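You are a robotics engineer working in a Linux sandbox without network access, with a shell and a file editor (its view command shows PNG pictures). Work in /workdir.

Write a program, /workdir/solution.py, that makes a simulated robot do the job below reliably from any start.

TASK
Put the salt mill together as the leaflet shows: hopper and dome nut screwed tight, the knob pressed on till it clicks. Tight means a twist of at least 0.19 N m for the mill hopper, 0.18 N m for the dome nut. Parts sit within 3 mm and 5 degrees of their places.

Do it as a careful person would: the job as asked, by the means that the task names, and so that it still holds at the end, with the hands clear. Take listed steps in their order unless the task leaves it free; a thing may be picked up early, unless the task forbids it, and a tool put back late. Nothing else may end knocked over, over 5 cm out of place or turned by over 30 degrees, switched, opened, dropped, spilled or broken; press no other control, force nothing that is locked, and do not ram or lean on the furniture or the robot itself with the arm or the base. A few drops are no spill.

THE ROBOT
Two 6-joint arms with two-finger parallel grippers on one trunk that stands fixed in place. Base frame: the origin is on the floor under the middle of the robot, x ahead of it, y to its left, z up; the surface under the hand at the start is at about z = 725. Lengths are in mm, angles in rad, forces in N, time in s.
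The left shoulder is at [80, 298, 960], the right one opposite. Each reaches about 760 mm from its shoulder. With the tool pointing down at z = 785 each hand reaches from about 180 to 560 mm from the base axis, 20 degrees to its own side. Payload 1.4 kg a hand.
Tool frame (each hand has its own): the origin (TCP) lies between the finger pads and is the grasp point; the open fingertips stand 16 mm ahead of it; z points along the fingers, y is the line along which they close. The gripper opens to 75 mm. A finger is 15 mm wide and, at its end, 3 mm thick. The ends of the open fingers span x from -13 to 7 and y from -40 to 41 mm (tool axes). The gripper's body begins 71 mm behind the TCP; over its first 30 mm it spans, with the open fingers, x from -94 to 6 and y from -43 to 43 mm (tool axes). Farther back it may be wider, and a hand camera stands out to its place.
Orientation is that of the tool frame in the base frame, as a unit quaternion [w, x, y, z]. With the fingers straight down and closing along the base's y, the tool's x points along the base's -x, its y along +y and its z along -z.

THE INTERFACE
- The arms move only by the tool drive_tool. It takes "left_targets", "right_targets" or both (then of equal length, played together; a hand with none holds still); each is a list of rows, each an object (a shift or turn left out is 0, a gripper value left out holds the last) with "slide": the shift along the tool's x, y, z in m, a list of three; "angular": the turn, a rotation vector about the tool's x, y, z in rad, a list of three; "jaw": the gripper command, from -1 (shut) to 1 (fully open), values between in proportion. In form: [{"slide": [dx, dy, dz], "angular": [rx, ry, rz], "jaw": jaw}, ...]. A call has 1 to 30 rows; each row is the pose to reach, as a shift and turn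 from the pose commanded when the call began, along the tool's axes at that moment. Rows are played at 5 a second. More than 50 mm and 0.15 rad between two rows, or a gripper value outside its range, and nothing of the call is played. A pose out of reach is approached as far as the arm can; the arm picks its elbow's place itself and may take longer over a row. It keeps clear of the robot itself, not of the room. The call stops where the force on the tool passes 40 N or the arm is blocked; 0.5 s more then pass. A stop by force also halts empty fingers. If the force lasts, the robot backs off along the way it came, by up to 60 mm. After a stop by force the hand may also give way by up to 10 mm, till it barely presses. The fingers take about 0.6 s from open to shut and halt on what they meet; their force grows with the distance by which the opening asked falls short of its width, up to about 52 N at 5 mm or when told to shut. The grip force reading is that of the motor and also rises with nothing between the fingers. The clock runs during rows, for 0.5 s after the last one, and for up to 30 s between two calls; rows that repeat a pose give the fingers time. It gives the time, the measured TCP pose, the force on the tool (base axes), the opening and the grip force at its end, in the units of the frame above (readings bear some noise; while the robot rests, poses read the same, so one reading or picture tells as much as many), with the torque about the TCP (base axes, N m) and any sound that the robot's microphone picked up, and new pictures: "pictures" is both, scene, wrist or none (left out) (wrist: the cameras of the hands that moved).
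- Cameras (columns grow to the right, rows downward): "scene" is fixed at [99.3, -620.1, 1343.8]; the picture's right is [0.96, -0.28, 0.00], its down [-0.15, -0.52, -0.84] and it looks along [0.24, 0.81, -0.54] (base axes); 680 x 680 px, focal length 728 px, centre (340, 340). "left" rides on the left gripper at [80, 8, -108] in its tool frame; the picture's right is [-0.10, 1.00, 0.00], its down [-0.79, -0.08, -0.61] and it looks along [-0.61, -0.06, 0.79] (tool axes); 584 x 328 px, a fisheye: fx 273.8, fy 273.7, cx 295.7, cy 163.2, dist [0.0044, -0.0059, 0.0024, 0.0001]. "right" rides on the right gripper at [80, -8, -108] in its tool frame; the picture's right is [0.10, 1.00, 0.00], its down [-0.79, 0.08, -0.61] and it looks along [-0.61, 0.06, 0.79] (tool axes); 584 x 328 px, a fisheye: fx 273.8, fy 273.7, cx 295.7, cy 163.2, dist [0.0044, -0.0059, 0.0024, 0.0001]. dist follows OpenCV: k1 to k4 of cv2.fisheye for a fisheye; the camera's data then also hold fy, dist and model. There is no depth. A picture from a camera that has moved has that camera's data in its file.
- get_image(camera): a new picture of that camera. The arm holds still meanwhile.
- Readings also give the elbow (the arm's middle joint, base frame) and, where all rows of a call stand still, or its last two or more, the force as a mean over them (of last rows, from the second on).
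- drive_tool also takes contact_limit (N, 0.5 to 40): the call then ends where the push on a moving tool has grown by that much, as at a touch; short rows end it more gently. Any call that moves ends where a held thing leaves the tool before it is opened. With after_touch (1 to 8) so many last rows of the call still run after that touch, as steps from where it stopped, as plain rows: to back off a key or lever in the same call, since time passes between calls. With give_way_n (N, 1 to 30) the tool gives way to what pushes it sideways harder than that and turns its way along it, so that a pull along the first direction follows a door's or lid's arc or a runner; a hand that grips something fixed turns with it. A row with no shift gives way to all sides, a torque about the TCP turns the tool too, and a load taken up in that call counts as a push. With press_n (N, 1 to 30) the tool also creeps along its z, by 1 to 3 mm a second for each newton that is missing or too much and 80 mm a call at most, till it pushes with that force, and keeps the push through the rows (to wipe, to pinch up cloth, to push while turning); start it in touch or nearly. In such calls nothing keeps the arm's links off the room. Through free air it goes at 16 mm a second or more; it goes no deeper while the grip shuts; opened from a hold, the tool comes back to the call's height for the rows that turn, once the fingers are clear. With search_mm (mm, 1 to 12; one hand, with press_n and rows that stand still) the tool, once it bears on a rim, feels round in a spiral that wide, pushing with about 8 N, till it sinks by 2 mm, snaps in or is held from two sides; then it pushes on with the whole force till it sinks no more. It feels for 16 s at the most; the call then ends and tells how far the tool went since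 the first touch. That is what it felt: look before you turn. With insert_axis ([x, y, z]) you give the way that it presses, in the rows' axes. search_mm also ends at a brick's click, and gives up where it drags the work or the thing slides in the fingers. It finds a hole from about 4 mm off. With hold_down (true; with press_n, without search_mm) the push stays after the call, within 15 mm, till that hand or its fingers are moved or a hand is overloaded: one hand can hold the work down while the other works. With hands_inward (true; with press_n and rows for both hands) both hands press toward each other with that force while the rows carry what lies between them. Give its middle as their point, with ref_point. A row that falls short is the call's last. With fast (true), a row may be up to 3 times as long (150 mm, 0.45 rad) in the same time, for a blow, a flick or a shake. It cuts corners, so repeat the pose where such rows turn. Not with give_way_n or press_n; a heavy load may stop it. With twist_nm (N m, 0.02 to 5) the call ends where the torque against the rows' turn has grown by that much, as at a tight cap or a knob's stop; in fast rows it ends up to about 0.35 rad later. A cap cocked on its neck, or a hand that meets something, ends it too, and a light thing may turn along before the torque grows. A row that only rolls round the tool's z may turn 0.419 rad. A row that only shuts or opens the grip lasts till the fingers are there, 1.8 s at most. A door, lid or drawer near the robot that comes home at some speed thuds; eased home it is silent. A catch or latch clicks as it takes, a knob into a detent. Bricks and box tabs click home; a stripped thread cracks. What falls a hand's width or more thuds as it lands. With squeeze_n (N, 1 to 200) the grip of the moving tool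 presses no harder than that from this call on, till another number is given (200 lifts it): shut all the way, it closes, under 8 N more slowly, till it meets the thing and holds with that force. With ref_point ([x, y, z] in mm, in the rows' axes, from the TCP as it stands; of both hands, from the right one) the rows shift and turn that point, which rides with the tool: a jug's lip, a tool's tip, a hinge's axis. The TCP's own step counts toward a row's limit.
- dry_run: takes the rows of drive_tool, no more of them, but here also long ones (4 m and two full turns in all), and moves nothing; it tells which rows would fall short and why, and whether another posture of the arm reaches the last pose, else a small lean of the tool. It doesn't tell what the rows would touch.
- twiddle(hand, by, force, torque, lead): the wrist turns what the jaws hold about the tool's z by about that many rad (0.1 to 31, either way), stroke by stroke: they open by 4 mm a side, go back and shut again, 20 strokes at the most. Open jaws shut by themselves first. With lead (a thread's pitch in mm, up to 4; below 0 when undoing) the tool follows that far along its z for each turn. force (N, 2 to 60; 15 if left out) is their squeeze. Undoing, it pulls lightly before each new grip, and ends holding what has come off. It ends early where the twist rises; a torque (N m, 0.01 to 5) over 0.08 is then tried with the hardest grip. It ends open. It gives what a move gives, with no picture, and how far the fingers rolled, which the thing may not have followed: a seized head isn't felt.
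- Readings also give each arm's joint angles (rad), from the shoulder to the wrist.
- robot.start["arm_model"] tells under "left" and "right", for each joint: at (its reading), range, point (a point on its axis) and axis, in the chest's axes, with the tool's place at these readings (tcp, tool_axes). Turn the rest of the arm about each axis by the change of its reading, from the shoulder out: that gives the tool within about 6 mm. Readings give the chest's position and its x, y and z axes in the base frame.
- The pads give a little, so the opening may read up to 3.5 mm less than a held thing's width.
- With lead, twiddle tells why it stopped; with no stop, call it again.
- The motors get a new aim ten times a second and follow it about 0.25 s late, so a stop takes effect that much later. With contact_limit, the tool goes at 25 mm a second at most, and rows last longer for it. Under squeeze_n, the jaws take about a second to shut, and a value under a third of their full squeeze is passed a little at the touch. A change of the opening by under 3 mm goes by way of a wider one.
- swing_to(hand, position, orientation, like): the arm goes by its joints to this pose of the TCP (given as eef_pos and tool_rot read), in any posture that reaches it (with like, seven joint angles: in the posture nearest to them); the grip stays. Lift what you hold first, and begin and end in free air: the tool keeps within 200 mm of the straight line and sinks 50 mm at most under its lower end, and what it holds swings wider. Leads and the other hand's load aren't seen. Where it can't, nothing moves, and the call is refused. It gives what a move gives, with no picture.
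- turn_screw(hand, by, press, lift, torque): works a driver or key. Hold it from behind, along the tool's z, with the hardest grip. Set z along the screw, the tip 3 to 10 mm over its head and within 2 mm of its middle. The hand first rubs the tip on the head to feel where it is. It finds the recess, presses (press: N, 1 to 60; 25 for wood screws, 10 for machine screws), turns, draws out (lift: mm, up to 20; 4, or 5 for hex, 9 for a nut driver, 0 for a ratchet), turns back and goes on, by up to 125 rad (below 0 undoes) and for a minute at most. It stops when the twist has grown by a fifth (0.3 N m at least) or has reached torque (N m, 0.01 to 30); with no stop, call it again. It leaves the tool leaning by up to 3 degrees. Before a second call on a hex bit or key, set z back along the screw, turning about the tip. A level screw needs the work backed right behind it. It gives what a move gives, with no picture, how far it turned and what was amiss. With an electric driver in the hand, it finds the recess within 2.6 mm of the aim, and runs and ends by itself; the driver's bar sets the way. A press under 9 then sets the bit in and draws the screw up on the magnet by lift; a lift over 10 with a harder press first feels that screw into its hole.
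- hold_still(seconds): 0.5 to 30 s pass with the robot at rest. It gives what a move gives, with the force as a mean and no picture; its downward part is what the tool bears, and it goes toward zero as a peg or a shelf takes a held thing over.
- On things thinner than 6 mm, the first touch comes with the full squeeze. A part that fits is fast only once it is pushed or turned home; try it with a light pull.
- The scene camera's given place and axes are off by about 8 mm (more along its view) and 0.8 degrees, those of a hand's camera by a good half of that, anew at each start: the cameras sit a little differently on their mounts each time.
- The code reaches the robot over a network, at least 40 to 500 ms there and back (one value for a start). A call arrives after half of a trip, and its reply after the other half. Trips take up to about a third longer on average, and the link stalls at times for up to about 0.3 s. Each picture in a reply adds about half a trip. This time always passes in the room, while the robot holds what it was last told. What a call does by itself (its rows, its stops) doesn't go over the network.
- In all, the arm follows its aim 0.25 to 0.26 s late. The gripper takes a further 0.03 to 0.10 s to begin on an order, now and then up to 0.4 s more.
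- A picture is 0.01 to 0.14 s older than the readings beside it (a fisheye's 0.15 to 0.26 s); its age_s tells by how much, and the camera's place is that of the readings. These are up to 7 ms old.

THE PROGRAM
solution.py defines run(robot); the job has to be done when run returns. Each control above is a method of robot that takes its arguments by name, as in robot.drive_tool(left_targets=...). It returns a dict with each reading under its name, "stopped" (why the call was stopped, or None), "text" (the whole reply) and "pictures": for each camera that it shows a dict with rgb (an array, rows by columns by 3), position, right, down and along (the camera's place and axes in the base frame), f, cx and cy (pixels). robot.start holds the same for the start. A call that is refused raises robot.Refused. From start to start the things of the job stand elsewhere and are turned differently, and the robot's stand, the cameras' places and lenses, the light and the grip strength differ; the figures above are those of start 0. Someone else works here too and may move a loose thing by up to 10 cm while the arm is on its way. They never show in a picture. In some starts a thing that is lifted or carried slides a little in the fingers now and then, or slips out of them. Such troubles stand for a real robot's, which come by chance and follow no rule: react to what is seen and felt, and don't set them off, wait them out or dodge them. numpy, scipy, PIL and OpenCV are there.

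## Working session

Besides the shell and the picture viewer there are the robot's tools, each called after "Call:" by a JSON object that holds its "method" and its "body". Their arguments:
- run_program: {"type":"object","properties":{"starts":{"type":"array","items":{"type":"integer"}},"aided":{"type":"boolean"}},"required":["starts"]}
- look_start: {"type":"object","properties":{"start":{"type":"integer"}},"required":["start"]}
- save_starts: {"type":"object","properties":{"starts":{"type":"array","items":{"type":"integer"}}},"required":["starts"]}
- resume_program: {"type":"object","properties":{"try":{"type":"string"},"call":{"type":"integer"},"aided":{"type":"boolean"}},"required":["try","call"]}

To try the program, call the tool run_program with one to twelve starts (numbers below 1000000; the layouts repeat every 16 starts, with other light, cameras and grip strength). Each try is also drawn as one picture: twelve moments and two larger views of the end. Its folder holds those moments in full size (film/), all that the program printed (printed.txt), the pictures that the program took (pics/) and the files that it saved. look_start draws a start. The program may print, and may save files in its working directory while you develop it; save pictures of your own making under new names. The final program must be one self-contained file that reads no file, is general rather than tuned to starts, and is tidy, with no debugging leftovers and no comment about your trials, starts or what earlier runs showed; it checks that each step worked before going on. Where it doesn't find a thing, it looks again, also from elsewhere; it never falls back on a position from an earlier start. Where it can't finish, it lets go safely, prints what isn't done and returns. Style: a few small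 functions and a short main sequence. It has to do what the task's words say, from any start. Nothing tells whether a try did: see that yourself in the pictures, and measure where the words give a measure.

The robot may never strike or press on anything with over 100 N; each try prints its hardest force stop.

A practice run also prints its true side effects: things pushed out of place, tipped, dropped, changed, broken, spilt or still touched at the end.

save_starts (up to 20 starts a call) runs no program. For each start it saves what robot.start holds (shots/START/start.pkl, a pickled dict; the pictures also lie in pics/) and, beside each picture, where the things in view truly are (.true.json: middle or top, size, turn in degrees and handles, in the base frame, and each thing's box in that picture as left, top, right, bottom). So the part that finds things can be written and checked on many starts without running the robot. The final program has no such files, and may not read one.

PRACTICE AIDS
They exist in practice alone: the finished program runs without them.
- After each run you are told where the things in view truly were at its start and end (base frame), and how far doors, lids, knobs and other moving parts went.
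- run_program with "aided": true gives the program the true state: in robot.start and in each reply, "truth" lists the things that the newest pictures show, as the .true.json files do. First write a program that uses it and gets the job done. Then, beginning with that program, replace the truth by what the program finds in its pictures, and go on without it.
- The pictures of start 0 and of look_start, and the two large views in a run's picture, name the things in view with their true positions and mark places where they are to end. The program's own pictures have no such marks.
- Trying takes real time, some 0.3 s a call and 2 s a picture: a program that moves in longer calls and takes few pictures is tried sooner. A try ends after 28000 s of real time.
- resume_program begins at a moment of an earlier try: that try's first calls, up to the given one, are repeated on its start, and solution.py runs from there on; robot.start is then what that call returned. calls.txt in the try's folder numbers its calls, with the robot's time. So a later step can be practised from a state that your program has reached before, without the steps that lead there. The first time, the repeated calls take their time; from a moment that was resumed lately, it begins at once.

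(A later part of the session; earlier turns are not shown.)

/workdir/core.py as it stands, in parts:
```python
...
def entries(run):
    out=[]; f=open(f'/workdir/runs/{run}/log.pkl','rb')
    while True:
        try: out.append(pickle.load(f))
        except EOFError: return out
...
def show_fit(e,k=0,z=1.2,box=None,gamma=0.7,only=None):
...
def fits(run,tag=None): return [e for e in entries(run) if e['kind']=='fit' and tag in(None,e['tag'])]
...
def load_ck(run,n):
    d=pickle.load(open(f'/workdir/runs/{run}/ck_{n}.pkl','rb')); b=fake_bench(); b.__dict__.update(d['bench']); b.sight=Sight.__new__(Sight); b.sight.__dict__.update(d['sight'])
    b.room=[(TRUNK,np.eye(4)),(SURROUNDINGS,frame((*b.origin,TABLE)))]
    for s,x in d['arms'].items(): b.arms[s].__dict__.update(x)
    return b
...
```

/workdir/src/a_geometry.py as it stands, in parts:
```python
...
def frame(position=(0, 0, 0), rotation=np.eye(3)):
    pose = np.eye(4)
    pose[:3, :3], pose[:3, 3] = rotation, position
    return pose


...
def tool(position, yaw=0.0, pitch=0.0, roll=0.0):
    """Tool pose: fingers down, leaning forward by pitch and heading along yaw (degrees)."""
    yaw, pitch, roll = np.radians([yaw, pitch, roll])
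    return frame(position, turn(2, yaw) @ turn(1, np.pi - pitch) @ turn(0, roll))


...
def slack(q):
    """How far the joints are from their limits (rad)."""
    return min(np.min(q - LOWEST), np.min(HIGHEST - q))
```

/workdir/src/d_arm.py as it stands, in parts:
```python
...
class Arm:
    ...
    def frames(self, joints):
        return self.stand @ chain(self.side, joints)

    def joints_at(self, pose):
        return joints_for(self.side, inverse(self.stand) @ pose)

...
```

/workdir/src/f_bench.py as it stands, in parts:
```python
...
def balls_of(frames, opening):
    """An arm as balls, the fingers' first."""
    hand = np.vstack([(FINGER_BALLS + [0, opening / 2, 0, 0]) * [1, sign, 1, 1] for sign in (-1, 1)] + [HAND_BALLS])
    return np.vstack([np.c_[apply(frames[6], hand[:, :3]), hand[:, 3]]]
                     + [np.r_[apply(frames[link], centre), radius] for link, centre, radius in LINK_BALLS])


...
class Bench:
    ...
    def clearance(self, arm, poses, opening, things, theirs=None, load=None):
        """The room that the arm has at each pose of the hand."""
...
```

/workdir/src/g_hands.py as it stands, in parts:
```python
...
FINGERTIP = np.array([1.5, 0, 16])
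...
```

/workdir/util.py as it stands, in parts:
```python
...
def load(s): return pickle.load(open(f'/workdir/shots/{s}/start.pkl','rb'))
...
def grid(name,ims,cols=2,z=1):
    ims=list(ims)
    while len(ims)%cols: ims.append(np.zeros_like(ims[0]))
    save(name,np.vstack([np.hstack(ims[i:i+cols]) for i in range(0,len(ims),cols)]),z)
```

```bash
cd /workdir; cat runs/018_start3/trace.txt | tr -s ' ' | cut -c1-200 | head -75
```

```text
[580 1178s] restored /workdir/runs/017_start3/ck_580.key 0.6999999999999886
[583 1192s] measure crank 1 q0.57 d [-0.2 1.6 0.7] r [ 0. 0. -2.4] at [ 381.8 -227.6 725.7] 17 sup [2] true([426.0, -209.0] y19.0 t0 z725.0)
[590 1202s] grip crank 1 q0.80 d [0. 0.7 1.1] r [-0. -0.1 -3.6] at [ 381.3 -227.4 726.2] 13 sup [2] true([426.0, -210.0] y15.0 t0 z725.0)
[597 1214s] measure crank 1 q0.62 d [-1.9 -0.2 1.1] r [-0. 0. -1.5] at [ 396.4 -185.3 726.1] -32 sup [11] true([437.0, -193.0] y-29.0 t0 z725.0)
[600 1226s] measure crank 1 q0.56 d [0. 0.3 1. ] r [-0. -0. 1.6] at [ 396.4 -185. 726. ] -30 sup [55] true([437.0, -193.0] y-29.0 t0 z725.0)
[606 1234s] grip crank 1 q0.70 d [1. 0.1 0.6] r [-0.2 -0.1 -0.6] at [ 397.5 -184.3 726. ] -31 sup [41] true([439.0, -192.0] y-30.0 t0 z725.0)
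[609 1248s] arm left [-39.3 27. -0.4] [array([-39.3, 27. , -0.4]), array([12.8, 50.5, -0.1])]
[613 1252s] measure base 7 q0.60 d [ 2. -1.4 -1.7] r [ 0. -0. 0.8] at [468.6 12.7 722.9] 3 sup [178] true([473.0, 23.0] y-86.0 t0 z725.0)
[613 1252s] watcher [] [-0.3, 3.1, 0.9] 0.617 188
[613 1252s] measure spindle 1 q0.58 d [ 0. -0.2 -0.4] r [ 0.1 -0.3 0. ] at [468.6 12.5 785.4] 3 sup [178, 188] true([474.0, 23.0] y-103.0 t0 z787.0)
[613 1252s] grip crank 1 q0.57 d [ 0.9 0. -0.8] r [0.6 0.2 0.3] at [469.1 15. 912.4] 4 sup [178, 188] true([508.0, 28.0] y5.0 t0 z911.0)
[616 1257s] measure base 7 q0.60 d [-0.3 0.1 0.5] r [ 0. -0. 0.1] at [468.3 12.7 723.4] 3 sup [168] true([473.0, 23.0] y-86.0 t0 z725.0)
[616 1257s] watcher [] [-1.1, 1.8, 1.2] 0.638 177
[616 1257s] measure spindle 1 q0.64 d [-0. -0.2 -0.5] r [ 0.1 -0.1 0. ] at [468.3 12.6 785.5] 3 sup [168, 177] true([474.0, 23.0] y-103.0 t0 z787.0)
[616 1257s] grip crank 1 q0.64 d [-0.5 0.2 0.3] r [ 0.1 0.8 -0.5] at [467.6 11.4 909.1] 3 sup [168, 177] true([508.0, 24.0] y4.0 t1 z908.0)
[618 1263s] over ['crank'] 183 [0.0, 0.0, 0.0] [0.5, -0.1, 3.6] true([509.0, 26.0] y5.0 t1 z909.0)
[619 1264s] dipped ['crank', 'spindle'] [-0.1, 0.6, -6.7] true([508.0, 27.0] y5.0 t1 z897.0) true([474.0, 23.0] y-103.0 t0 z787.0)
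[621 1264s] measure base 7 q0.56 d [-0.4 0.2 1.1] r [0. 0. 0.2] at [467.9 12.9 724.4] 3 sup [168] true([473.0, 23.0] y-86.0 t0 z725.0)
[621 1264s] watcher [] [-1.6, 0.2, 1.1] 0.61 168
[621 1264s] measure spindle 1 q0.46 d [-0. 0. -0.2] r [ 0.3 -0.2 -0. ] at [467.9 12.9 786.4] 3 sup [168, 168] true([474.0, 23.0] y-103.0 t0 z787.0)
[621 1264s] grip crank 1 q0.62 d [-0.3 0.1 0.1] r [ 0.3 -0.4 0.2] at [467.9 13.9 899.4] 4 sup [168, 168] true([508.0, 27.0] y5.0 t1 z897.0)
[625 1270s] measure base 7 q0.63 d [-1.5 0.1 1.2] r [ 0. 0. -0.3] at [466.4 13. 725.6] 3 sup [172] true([473.0, 23.0] y-86.0 t0 z725.0)
[625 1270s] watcher [] [0.079, 0.533, 0.03] 0.661 157
[625 1270s] measure spindle 1 q0.52 d [ 0. -0.1 0.2] r [ 0.2 -0. -0. ] at [466.4 12.9 787.7] 3 sup [172, 157] true([473.0, 23.0] y-105.0 t0 z787.0)
[625 1270s] grip crank 1 q0.61 d [-0.8 0.3 0.5] r [0.6 0.1 0.1] at [466.5 12.2 897. ] 4 sup [172, 157] true([508.0, 25.0] y5.0 t2 z895.0)
[638 1290s] sweep ['crank', 'spindle'] [-1.6, 1.3, -4.9] 3.8 true([506.0, 27.0] y5.0 t1 z888.0) true([473.0, 23.0] y-105.0 t1 z787.0)
[639 1292s] lowered ['crank'] 0.9 [1.8, -1.0] true([508.0, 26.0] y5.0 t1 z884.0)
[640 1294s] lowered ['crank'] 0.637 [1.6, -0.8] true([508.0, 26.0] y5.0 t1 z884.0)
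[645 1298s] measure base 8 q0.47 d [-0. 0.3 0.3] r [-0. 0. 1.] at [466.4 13.3 725.9] 4 sup [175] true([473.0, 23.0] y-86.0 t0 z725.0)
[645 1298s] watcher [] [1.8, 2.5, -1.9] 0.505 168
[645 1298s] measure crank 1 q0.57 d [ 0.3 0. -0.2] r [ 1.4 1.7 -0.3] at [466.6 12.9 884.7] 5 sup [175, 168] true([508.0, 26.0] y6.0 t1 z882.0)
[645 1298s] height ['crank', 'spindle'] 158.8 true([508.0, 26.0] y6.0 t1 z882.0) true([473.0, 23.0] y-105.0 t0 z787.0)
[646 1302s] CHECKPOINT crank call 646 real 219 cpu 19
[649 1312s] measure dome nut 1 q0.81 d [ 0.9 -0.7 -0.9] r [ 0. -0. 0.] at [298.8 52.3 724.1] -0 sup [83] true([304.0, 60.0] y-65.0 t0 z725.0)
[654 1319s] grip dome nut 1 q0.84 d [ 2.7 -2.2 -1.1] r [0. 0. 0.] at [302.9 52.6 721.9] 0 sup [58] true([306.0, 62.0] y-67.0 t0 z725.0)
[657 1333s] arm left [-40.9 20.6 -0.5] [array([-40.9, 20.6, -0.5]), array([97.1, 49.7, 0.2])]
[660 1335s] measure base 8 q0.58 d [ 0.9 -1.2 -1.3] r [ 0. -0. 0.6] at [467.3 12.1 724.6] 5 sup [156] true([473.0, 23.0] y-86.0 t0 z725.0)
[660 1335s] watcher [] [1.8, 3.5, -1.1] 0.569 19
[660 1335s] measure spindle 1 q0.42 d [-0. 0.1 -0.1] r [-0.3 -0.1 -0. ] at [467.3 12.1 786.6] 5 sup [156, 19] true([473.0, 23.0] y-105.0 t0 z787.0)
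[660 1335s] grip dome nut 1 q0.82 d [-1. 1.4 1.7] r [-0.1 0. 0. ] at [466. 15.8 915.4] 4 sup [156, 19] true([472.0, 27.0] y-63.0 t0 z916.0)
[665 1342s] measure base 8 q0.59 d [ 0.3 -0.5 -0.9] r [ 0. 0. -0.4] at [467.6 11.6 723.7] 4 sup [137] true([473.0, 23.0] y-86.0 t0 z725.0)
[665 1342s] watcher [] [1.3, 3.5, 0.2] 0.591 13
[665 1342s] measure spindle 1 q0.53 d [-0. -0. 0.4] r [ 0.2 -0.3 -0. ] at [467.6 11.6 786.1] 4 sup [137, 13] true([473.0, 23.0] y-105.0 t0 z787.0)
[665 1342s] grip dome nut 1 q0.75 d [-0.1 0.1 0.1] r [ 0.4 0.2 -0. ] at [467.4 12.8 910.2] 4 sup [137, 13] true([473.0, 24.0] y-63.0 t0 z911.0)
[667 1347s] over ['dome nut'] 183 [0.0, 0.0, 0.0] [0.6, -0.5, 2.9] true([473.0, 22.0] y-63.0 t2 z909.0)
[668 1348s] dipped ['dome nut', 'spindle'] [3.4, -3.1, 1.0] true([476.0, 20.0] y-63.0 t2 z908.0) true([474.0, 22.0] y-105.0 t1 z787.0)
[669 1349s] dipped ['dome nut', 'spindle'] [3.7, -3.4, 0.9] true([476.0, 20.0] y-63.0 t2 z908.0) true([474.0, 22.0] y-105.0 t1 z787.0)
[671 1352s] over ['dome nut'] 183 [0.5, -0.8, 0.0] [0.6, -1.1, 2.1] true([474.0, 22.0] y-63.0 t1 z909.0)
[672 1353s] dipped ['dome nut', 'spindle'] [0.3, -0.4, -5.3] true([474.0, 23.0] y-63.0 t0 z902.0) true([473.0, 23.0] y-105.0 t0 z787.0)
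[673 1355s] lowered ['dome nut'] 4.4 [0.341, -0.146] true([474.0, 23.0] y-63.0 t0 z902.0)
[674 1357s] lowered ['dome nut'] 4.6 [0.266, -0.435] true([474.0, 23.0] y-63.0 t0 z902.0)
[679 1361s] measure base 9 q0.58 d [ 0.6 -0.4 -0.8] r [-0. 0. 3.5] at [468.2 11.2 722.8] 8 sup [169] true([473.0, 23.0] y-86.0 t0 z725.0)
[679 1361s] watcher [] [-0.1, 2.5, 1.2] 0.427 20
[679 1361s] measure dome nut 1 q0.79 d [-0.2 0.4 6. ] r [-0.4 0.6 0. ] at [467.4 11.1 900.9] 7 sup [169, 20] true([473.0, 23.0] y-63.0 t0 z902.0)
[679 1361s] height ['dome nut', 'spindle'] 178.0 true([473.0, 23.0] y-63.0 t0 z902.0) true([473.0, 23.0] y-105.0 t0 z787.0)
[680 1366s] CHECKPOINT nut call 680 real 350 cpu 26
[683 1375s] measure base 9 q0.46 d [-3.1 4.5 1. ] r [-0. 0. -1.2] at [465.1 15.7 723.9] 7 sup [29] true([473.0, 23.0] y-86.0 t0 z725.0)
[683 1375s] measure crank 1 q0.43 d [-0.2 -0.4 0.2] r [ -0. -0. -16.6] at [464.3 14.9 883.1] -10 sup [29] true([507.0, 27.0] y8.0 t2 z881.0)
[686 1383s] pin ['crank'] 0.1 true([507.0, 28.0] y9.0 t2 z881.0)
[688 1389s] swung ['crank', 'spindle'] -83.4 true([507.0, 28.0] y9.0 t2 z881.0) true([473.0, 23.0] y-105.0 t0 z787.0)
[689 1390s] CHECKPOINT held call 689 real 379 cpu 28
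[689 1390s] strokes ['dome nut'] 25.0 -35.0 -50.0 [0.0, 30.0, -0.0] true([473.0, 23.0] y-63.0 t0 z902.0)
[696 1410s] stroke ['dome nut', 'spindle'] 25.1 true([474.0, 25.0] y-135.0 t1 z902.0) true([473.0, 25.0] y-154.0 t1 z787.0)
[703 1427s] stroke ['dome nut', 'spindle'] 23.8 true([473.0, 26.0] y157.0 t1 z902.0) true([473.0, 25.0] y153.0 t1 z787.0)
[709 1442s] stroke ['dome nut', 'spindle'] 25.5 true([472.0, 25.0] y87.0 t1 z901.0) true([472.0, 25.0] y154.0 t1 z787.0)
[715 1458s] stroke ['dome nut', 'spindle'] 24.6 true([472.0, 25.0] y16.0 t1 z901.0) true([472.0, 25.0] y154.0 t1 z787.0)
[722 1474s] stroke ['dome nut', 'spindle'] 25.1 true([472.0, 25.0] y-55.0 t1 z901.0) true([473.0, 24.0] y154.0 t1 z787.0)
[729 1490s] stroke ['dome nut', 'spindle'] 24.9 true([474.0, 25.0] y-124.0 t1 z901.0) true([474.0, 24.0] y153.0 t1 z787.0)
[735 1506s] stroke ['dome nut', 'spindle'] 24.8 true([474.0, 26.0] y165.0 t1 z901.0) true([473.0, 25.0] y153.0 t1 z787.0)
[741 1522s] stroke ['dome nut', 'spindle'] 25.2 true([473.0, 26.0] y95.0 t1 z900.0) true([473.0, 25.0] y153.0 t1 z787.0)
[748 1540s] stroke ['dome nut', 'spindle'] 23.6 true([473.0, 25.0] y22.0 t1 z900.0) true([473.0, 24.0] y153.0 t1 z787.0)
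[755 1555s] stroke ['dome nut', 'spindle'] 25.4 true([473.0, 24.0] y-48.0 t0 z900.0) true([473.0, 24.0] y154.0 t0 z787.0)
[761 1572s] stroke ['dome nut', 'spindle'] 23.9 true([474.0, 25.0] y-113.0 t1 z900.0) true([473.0, 24.0] y154.0 t1 z787.0)
[767 1587s] stroke ['dome nut', 'spindle'] 25.0 true([473.0, 25.0] y176.0 t1 z900.0) true([473.0, 24.0] y154.0 t1 z787.0)
[773 1604s] stroke ['dome nut', 'spindle'] 23.9 true([474.0, 25.0] y112.0 t1 z900.0) true([473.0, 25.0] y154.0 t1 z787.0)
```

```bash
cd /workdir && cat runs/018_start3/trace.txt | tr -s ' ' | cut -c1-200 | tail -n +76 | head -12; cat > t.py <<'E'
from core import *
F=fits('018_start3')
ims=[]
for e in F:
    if (e['n'],e['names'][0],e['tag']) in ((645,'crank','measure'),(679,'dome nut','measure'),(683,'crank','measure'),(583,'crank','measure')):
        for k in range(len(e['views'])): ims.append(show_fit(e,k,1.3,gamma=0.8))
grid('a',ims,2)
E
python3 t.py
```

```text
[779 1620s] stroke ['dome nut', 'spindle'] 25.5 true([475.0, 26.0] y41.0 t1 z899.0) true([474.0, 25.0] y153.0 t1 z787.0)
[787 1638s] stroke ['dome nut', 'spindle'] 23.8 true([473.0, 25.0] y-23.0 t1 z899.0) true([473.0, 25.0] y154.0 t1 z787.0)
[793 1653s] stroke ['dome nut', 'spindle'] 25.7 true([474.0, 26.0] y-94.0 t1 z899.0) true([473.0, 25.0] y154.0 t1 z787.0)
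[798 1667s] stroke ['dome nut', 'spindle'] 23.9 true([472.0, 25.0] y-158.0 t1 z899.0) true([472.0, 25.0] y155.0 t1 z787.0)
[804 1682s] stroke ['dome nut', 'spindle'] 25.3 true([473.0, 26.0] y130.0 t1 z899.0) true([473.0, 25.0] y154.0 t1 z787.0)
[812 1701s] stroke ['dome nut', 'spindle'] 23.9 true([474.0, 25.0] y67.0 t1 z898.0) true([474.0, 25.0] y152.0 t1 z787.0)
[817 1715s] stroke ['dome nut', 'spindle'] 25.1 true([474.0, 26.0] y-3.0 t1 z898.0) true([473.0, 25.0] y153.0 t1 z787.0)
[819 1717s] Traceback (most recent call last):
 File "solution.py", line 1518, in run
 try: main(REC)
 ~~~~^^^^^
 File "solution.py", line 1557, in main
```

View /workdir/v/a.png

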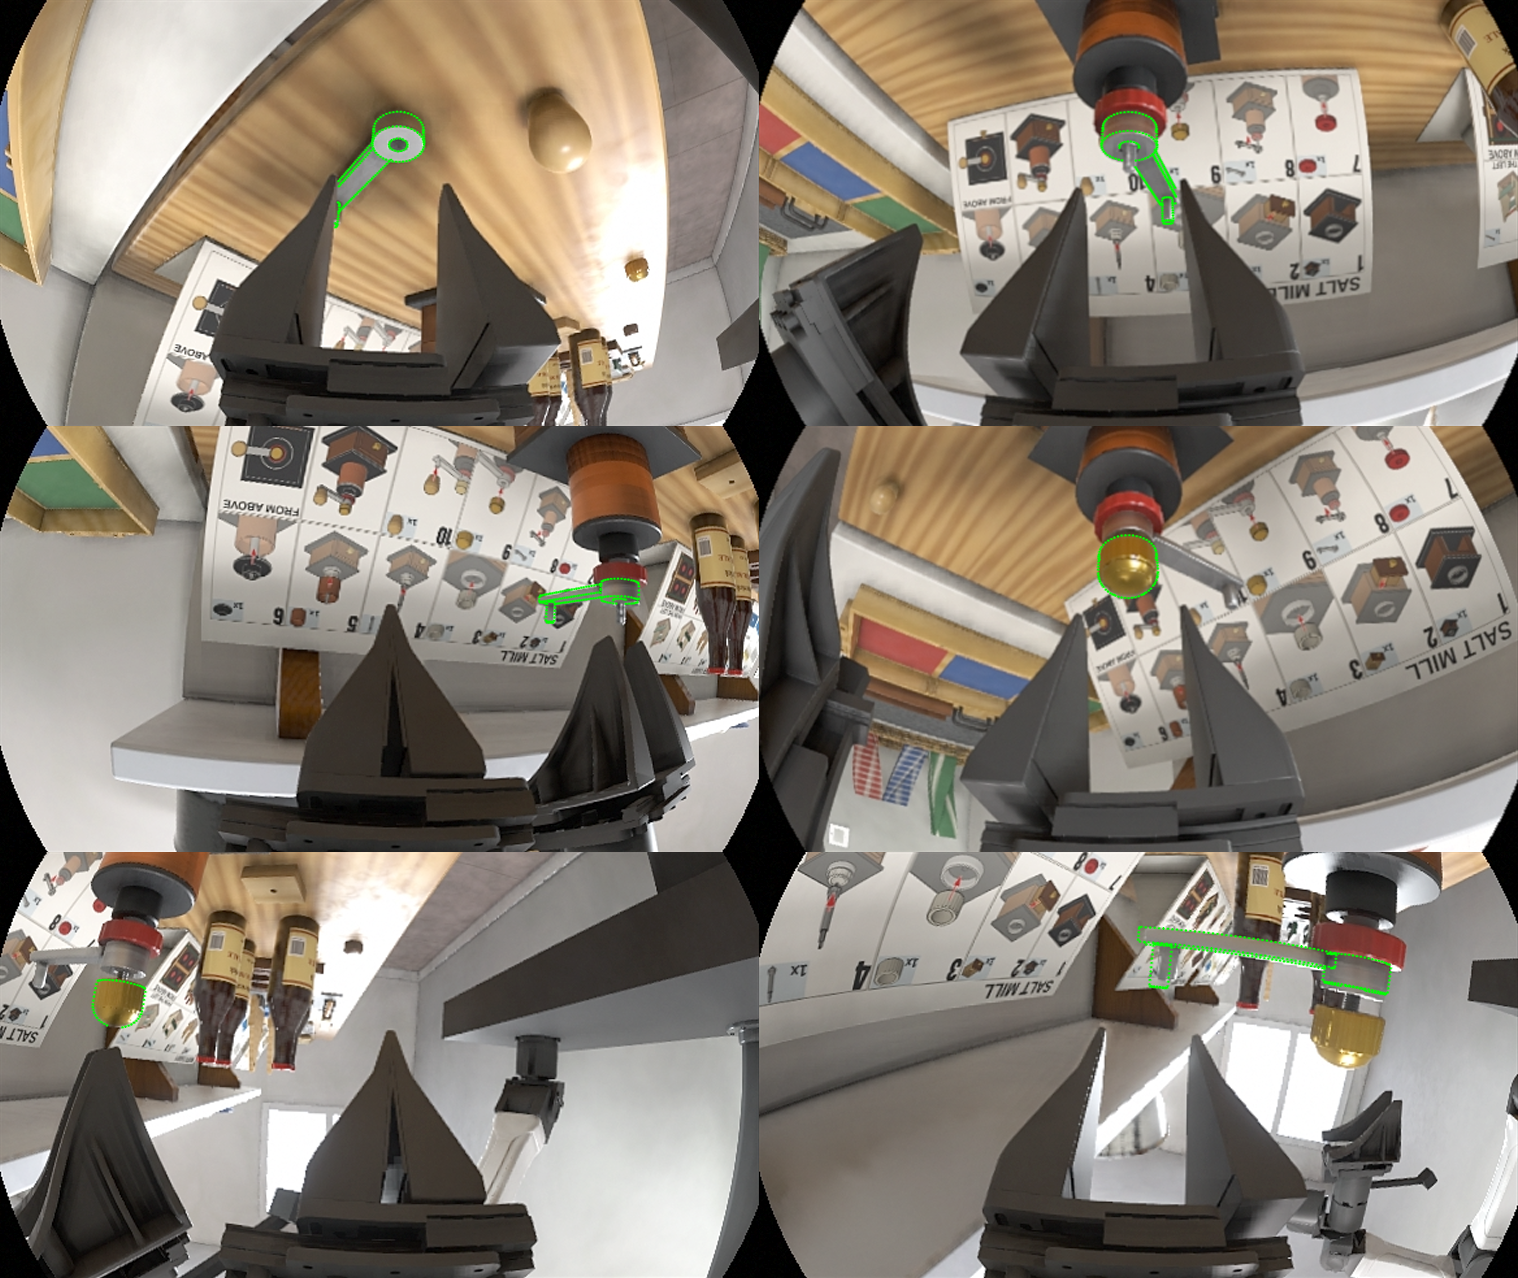

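View /workdir/runs/018_start3/film.png

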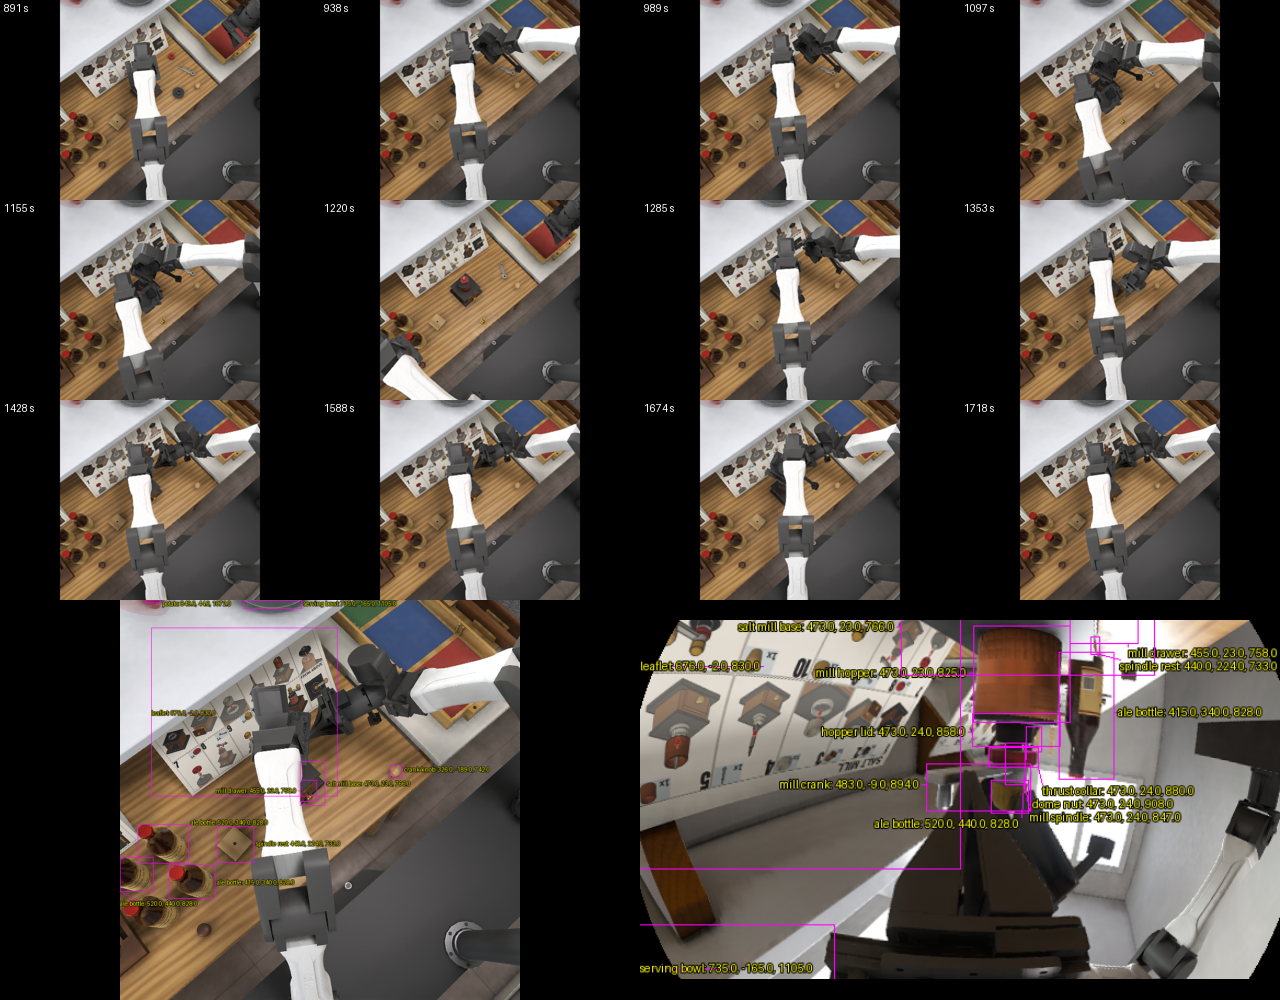

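```bash
cd /workdir && cat > t.py <<'E'
from core import *
b=load_ck('018_start3',680)
arm=b.arms['right']; left=b.arms['left']
np.set_printoptions(precision=0)
Y=np.arange(-130,91,5)
for xy in ((467,13),(460,30),(440,30),(420,30),(410,0)):
  spot=np.r_[xy,884.]
  for pitch,yaw in ((68,80),(78,70),(78,85),(85,75)):
    h=tool(spot+[4,-58,13],yaw,pitch)@frame(-FINGERTIP)
    theirs=balls_of(arm.frames(arm.joints_at(h)),0); out=[]
    for lp in (10,15,20,25,30):
        hands=[tool(spot+[0,0,15],y,lp)@frame(-FINGERTIP) for y in Y]
        ok=(b.clearance(left,hands,40,[],theirs)>0)&(np.array([slack(left.joints_at(x)) for x in hands])>0.04)
        i=np.abs(Y+25).argmin(); lo=hi=i
        while lo>0 and ok[lo-1]: lo-=1
        while hi<len(Y)-1 and ok[hi+1]: hi+=1
        out.append('%d:[%d,%d]'%(lp,Y[lo],Y[hi]))
    print(xy,pitch,yaw,'s%.2f'%slack(arm.joints_at(h)),'own%.0f'%b.clearance(arm,[h],20,[])[0],*out)
E
python3 t.py; python3 - <<'E'
import pickle
s=pickle.load(open('/workdir/shots/0/start.pkl','rb'))
print([j['range'] for j in s['arm_model']['left']['joints']] if 'joints' in s['arm_model']['left'] else s['arm_model']['left'])
E
```

```text
(467, 13) 68 80 s0.45 own59 10:[-25,-25] 15:[-35,20] 20:[-35,30] 25:[-35,35] 30:[-110,40]
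(467, 13) 78 70 s0.52 own60 10:[-25,-25] 15:[-60,20] 20:[-100,30] 25:[-105,35] 30:[-110,40]
(467, 13) 78 85 s0.25 own59 10:[-25,-25] 15:[-65,20] 20:[-100,30] 25:[-105,35] 30:[-110,40]
(467, 13) 85 75 s0.37 own59 10:[-25,-25] 15:[-90,20] 20:[-100,30] 25:[-105,35] 30:[-110,40]
(460, 30) 68 80 s0.49 own54 10:[-30,15] 15:[-35,40] 20:[-35,45] 25:[-35,45] 30:[-110,45]
(460, 30) 78 70 s0.57 own53 10:[-55,15] 15:[-60,40] 20:[-110,40] 25:[-110,40] 30:[-110,45]
(460, 30) 78 85 s0.28 own56 10:[-45,15] 15:[-65,40] 20:[-110,45] 25:[-110,45] 30:[-110,45]
(460, 30) 85 75 s0.42 own52 10:[-80,15] 15:[-105,40] 20:[-110,45] 25:[-110,45] 30:[-110,45]
(440, 30) 68 80 s0.50 own56 10:[-30,45] 15:[-35,45] 20:[-35,45] 25:[-35,50] 30:[-120,50]
(440, 30) 78 70 s0.59 own55 10:[-55,45] 15:[-60,40] 20:[-120,40] 25:[-120,40] 30:[-120,45]
(440, 30) 78 85 s0.29 own57 10:[-45,55] 15:[-65,50] 20:[-120,50] 25:[-120,50] 30:[-120,50]
(440, 30) 85 75 s0.37 own52 10:[-120,55] 15:[-120,50] 20:[-120,45] 25:[-120,45] 30:[-120,45]
(420, 30) 68 80 s0.51 own59 10:[-30,45] 15:[-35,45] 20:[-35,45] 25:[-35,50] 30:[-125,50]
(420, 30) 78 70 s0.50 own57 10:[-55,45] 15:[-60,40] 20:[-130,40] 25:[-125,40] 30:[-125,45]
(420, 30) 78 85 s0.31 own59 10:[-45,55] 15:[-65,50] 20:[-130,50] 25:[-125,50] 30:[-125,50]
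(420, 30) 85 75 s0.32 own52 10:[-130,60] 15:[-130,50] 20:[-130,45] 25:[-125,45] 30:[-125,45]
(410, 0) 68 80 s0.46 own35 10:[-30,45] 15:[-35,45] 20:[-35,45] 25:[-35,45] 30:[-125,45]
(410, 0) 78 70 s0.43 own29 10:[-55,45] 15:[-60,40] 20:[-125,40] 25:[-125,40] 30:[-125,45]
(410, 0) 78 85 s0.24 own71 10:[-45,55] 15:[-65,50] 20:[-125,50] 25:[-125,45] 30:[-125,45]
(410, 0) 85 75 s0.31 own66 10:[-130,55] 15:[-130,50] 20:[-125,45] 25:[-125,45] 30:[-125,45]
{'at': [0.08133, 0.18919, 0.0, 1.51268, 1.4385, 1.57446, 0.07837], 'range': [[-2.58309, 3.01942], [-1.53589, 2.05949], [0.0, 0.0], [0.03491, 3.05433], [-1.53589, 1.53589], [0.03491, 3.10669], [-2.05949, 2.05949]], 'point': [[60.0, 300.0, -40.9], [79.9, 298.3, 0.0], [79.9, 298.3, 0.0], [129.4, 294.3, 259.3], [379.3, 273.9, 286.7], [418.8, 270.7, 212.8], [379.5, 274.1, 177.4]], 'axis': [[0.0, 0.0, -1.0], [0.0813, 0.9967, 0.0], [0.0, 0.0, 0.0], [0.0813, 0.9967, 0.0], [0.0813, 0.9967, 0.0], [0.9967, -0.0813, 0.0012], [-0.0015, -0.0035, 1.0]], 'slides': [False, False, False, False, False, False, False], 'tcp': [335.7, 274.7, 46.4], 'tool_axes': [[-1.0, 0.003, -0.0015], [0.003, 1.0, 0.0035], [0.0015, 0.0035, -1.0]]}
```

```bash
cd /workdir && grep -h "torque\|strokes" runs/014_start3/trace.txt | tr -s ' ' | cut -c1-200; cat > t.py <<'E'
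from core import *
np.set_printoptions(precision=3)
E=[e for e in entries('014_start3') if e['kind']=='call']
for e in E[-16:]:
    r=e['reply']
    if 'left_torque' in r: print(e['n'],e['name'],r['left_torque'],r['left_force'],r['right_torque'],r['right_force'],r['stopped'])
print(E[-6]['reply']['text'])
E
python3 t.py
```

```text
[368 852s] strokes ['hopper'] 24.7 -35.3 -95.3 [0.0, 25.0, -0.0] true([473.0, 23.0] y-124.0 t0 z797.0)
[374 869s] STOPPED stopped in row 3 (left hand): the torque grew by the amount asked; the commanded pose is now the measured one
[383 882s] torque [] 0.339 -25.6 [-7.6, -4.0, 8.0, -11.2, -44.9, -98.0] [-6.7, -24.2, 19.3, -19.4, -24.1, -42.2]
[384 884s] torque [] 0.342 -26.4 [-7.7, -3.9, 7.7, -10.6, -45.2, -97.9] [-7.2, -22.4, 15.6, -15.7, -25.7, -41.9]
[385 885s] torque [] 0.326 -27.1 [-7.8, -3.4, 6.9, -9.6, -45.4, -97.9] [-6.8, -21.7, 14.2, -13.8, -24.3, -40.9]
[386 886s] torque [] 0.372 -27.5 [-7.8, -3.2, 6.3, -8.9, -45.5, -97.8] [-7.2, -23.4, 17.3, -17.2, -25.3, -45.1]
409 drive_tool [0.1, 0.02, -0.07] [8.1, -5.2, 0.6] [0.03, 0.03, 0.01] [0.2, 0.5, -0.3] None
410 drive_tool [-0.07, 0.01, 0.04] [4.8, -2.5, -1.4] [0.01, 0.02, 0.01] [0.2, 0.1, -0.6] None
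411 drive_tool [-0.02, 0.07, 0.08] [0.7, -0.7, -2.8] [-0.01, 0.0, -0.01] [-0.2, 0.7, -0.2] None
412 drive_tool [-0.08, -0.02, -0.05] [-5.2, 3.4, -1.1] [-0.01, -0.01, -0.04] [-0.1, -0.2, 0.2] None
413 drive_tool [0.02, 0.05, -0.07] [1.3, -0.8, 1.8] [0.02, 0.0, -0.02] [-0.9, 0.4, 0.0] None
414 drive_tool [0.1, 0.03, -0.03] [1.8, -0.5, 3.3] [0.03, -0.01, -0.01] [0.0, -0.5, -0.1] None
415 drive_tool [0.07, 0.01, 0.0] [2.9, -1.3, 4.0] [0.02, 0.02, 0.03] [0.0, -0.2, -0.5] None
416 drive_tool [-0.04, 0.02, 0.04] [2.7, -2.9, 1.4] [0.01, 0.01, 0.0] [0.1, 0.0, 0.6] None
417 drive_tool [0.05, 0.03, -0.07] [6.3, -4.1, 3.1] [-0.01, 0.0, -0.02] [1.0, 0.2, -0.3] None
418 drive_tool [0.12, 0.02, -0.04] [7.9, -3.2, 4.3] [-0.02, -0.02, -0.02] [-0.7, -0.4, 0.1] None
419 drive_tool [0.06, -0.01, -0.05] [2.7, -1.2, 0.9] [0.02, 0.0, -0.02] [0.3, -0.8, 0.2] None
420 drive_tool [0.05, -0.03, -0.02] [2.2, -0.6, -0.1] [-0.01, 0.02, -0.02] [0.5, 0.1, -0.7] None
421 drive_tool [-0.03, -0.09, 0.0] [-7.8, 6.3, -2.6] [0.04, 0.01, 0.02] [1.1, 0.1, -0.1] None
423 hold_still [0.02, -0.1, 0.01] [-7.6, 5.6, -3.8] [-0.01, -0.02, 0.0] [-0.2, -0.1, -0.3] None
time_s: 957.1
left_eef_pos: [467.8, 24.4, 937.0]
left_tool_rot: [0.191, 0.223, 0.954, -0.063]
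left_force: [7.9, -3.2, 4.3]
left_torque: [0.12, 0.02, -0.04]
left_grip_width: 24.7
left_grasp_force: 49.9
left_joint angles: [0.588, 0.679, 0.0, 1.094, 0.965, 1.587, 0.126]
left_elbow: [215.0, 196.5, 1163.4]
right_eef_pos: [309.0, -339.3, 1023.5]
right_tool_rot: [0.102, 0.008, 0.995, 0.018]
right_force: [-0.7, -0.4, 0.1]
right_torque: [-0.02, -0.02, -0.02]
right_grip_width: 72.5
right_grasp_force: 0.1
right_joint angles: [-0.176, -0.077, 0.0, 1.71, 1.312, 1.501, -0.154]
right_elbow: [59.5, -299.9, 1223.0]
left joints allow a turn about the tool's z of: [2.269, -1.92]
chest position: [0.1, 0.1, 960.0]
chest axes: [[1.0, 0.0, 0.0], [0.0, 1.0, 0.0], [0.0, 0.0, 1.0]]
```

```bash
cd /workdir && grep -n "screw(" runs/014_start3/solution.py runs/013_start3/solution.py; grep -h "stroke" runs/013_start3/trace.txt | tr -s ' ' | cut -c1-150
```

```text
runs/014_start3/solution.py:1353:    def screw(self, name, height, squeeze):
runs/014_start3/solution.py:1447:    b.screw('hopper',72+42,8); checkpoint(b,'hopper tight',8)
[300 684s] strokes left 15 -120 50
[365 848s] CHECKPOINT strokes call 365 real 427 cpu 10
```

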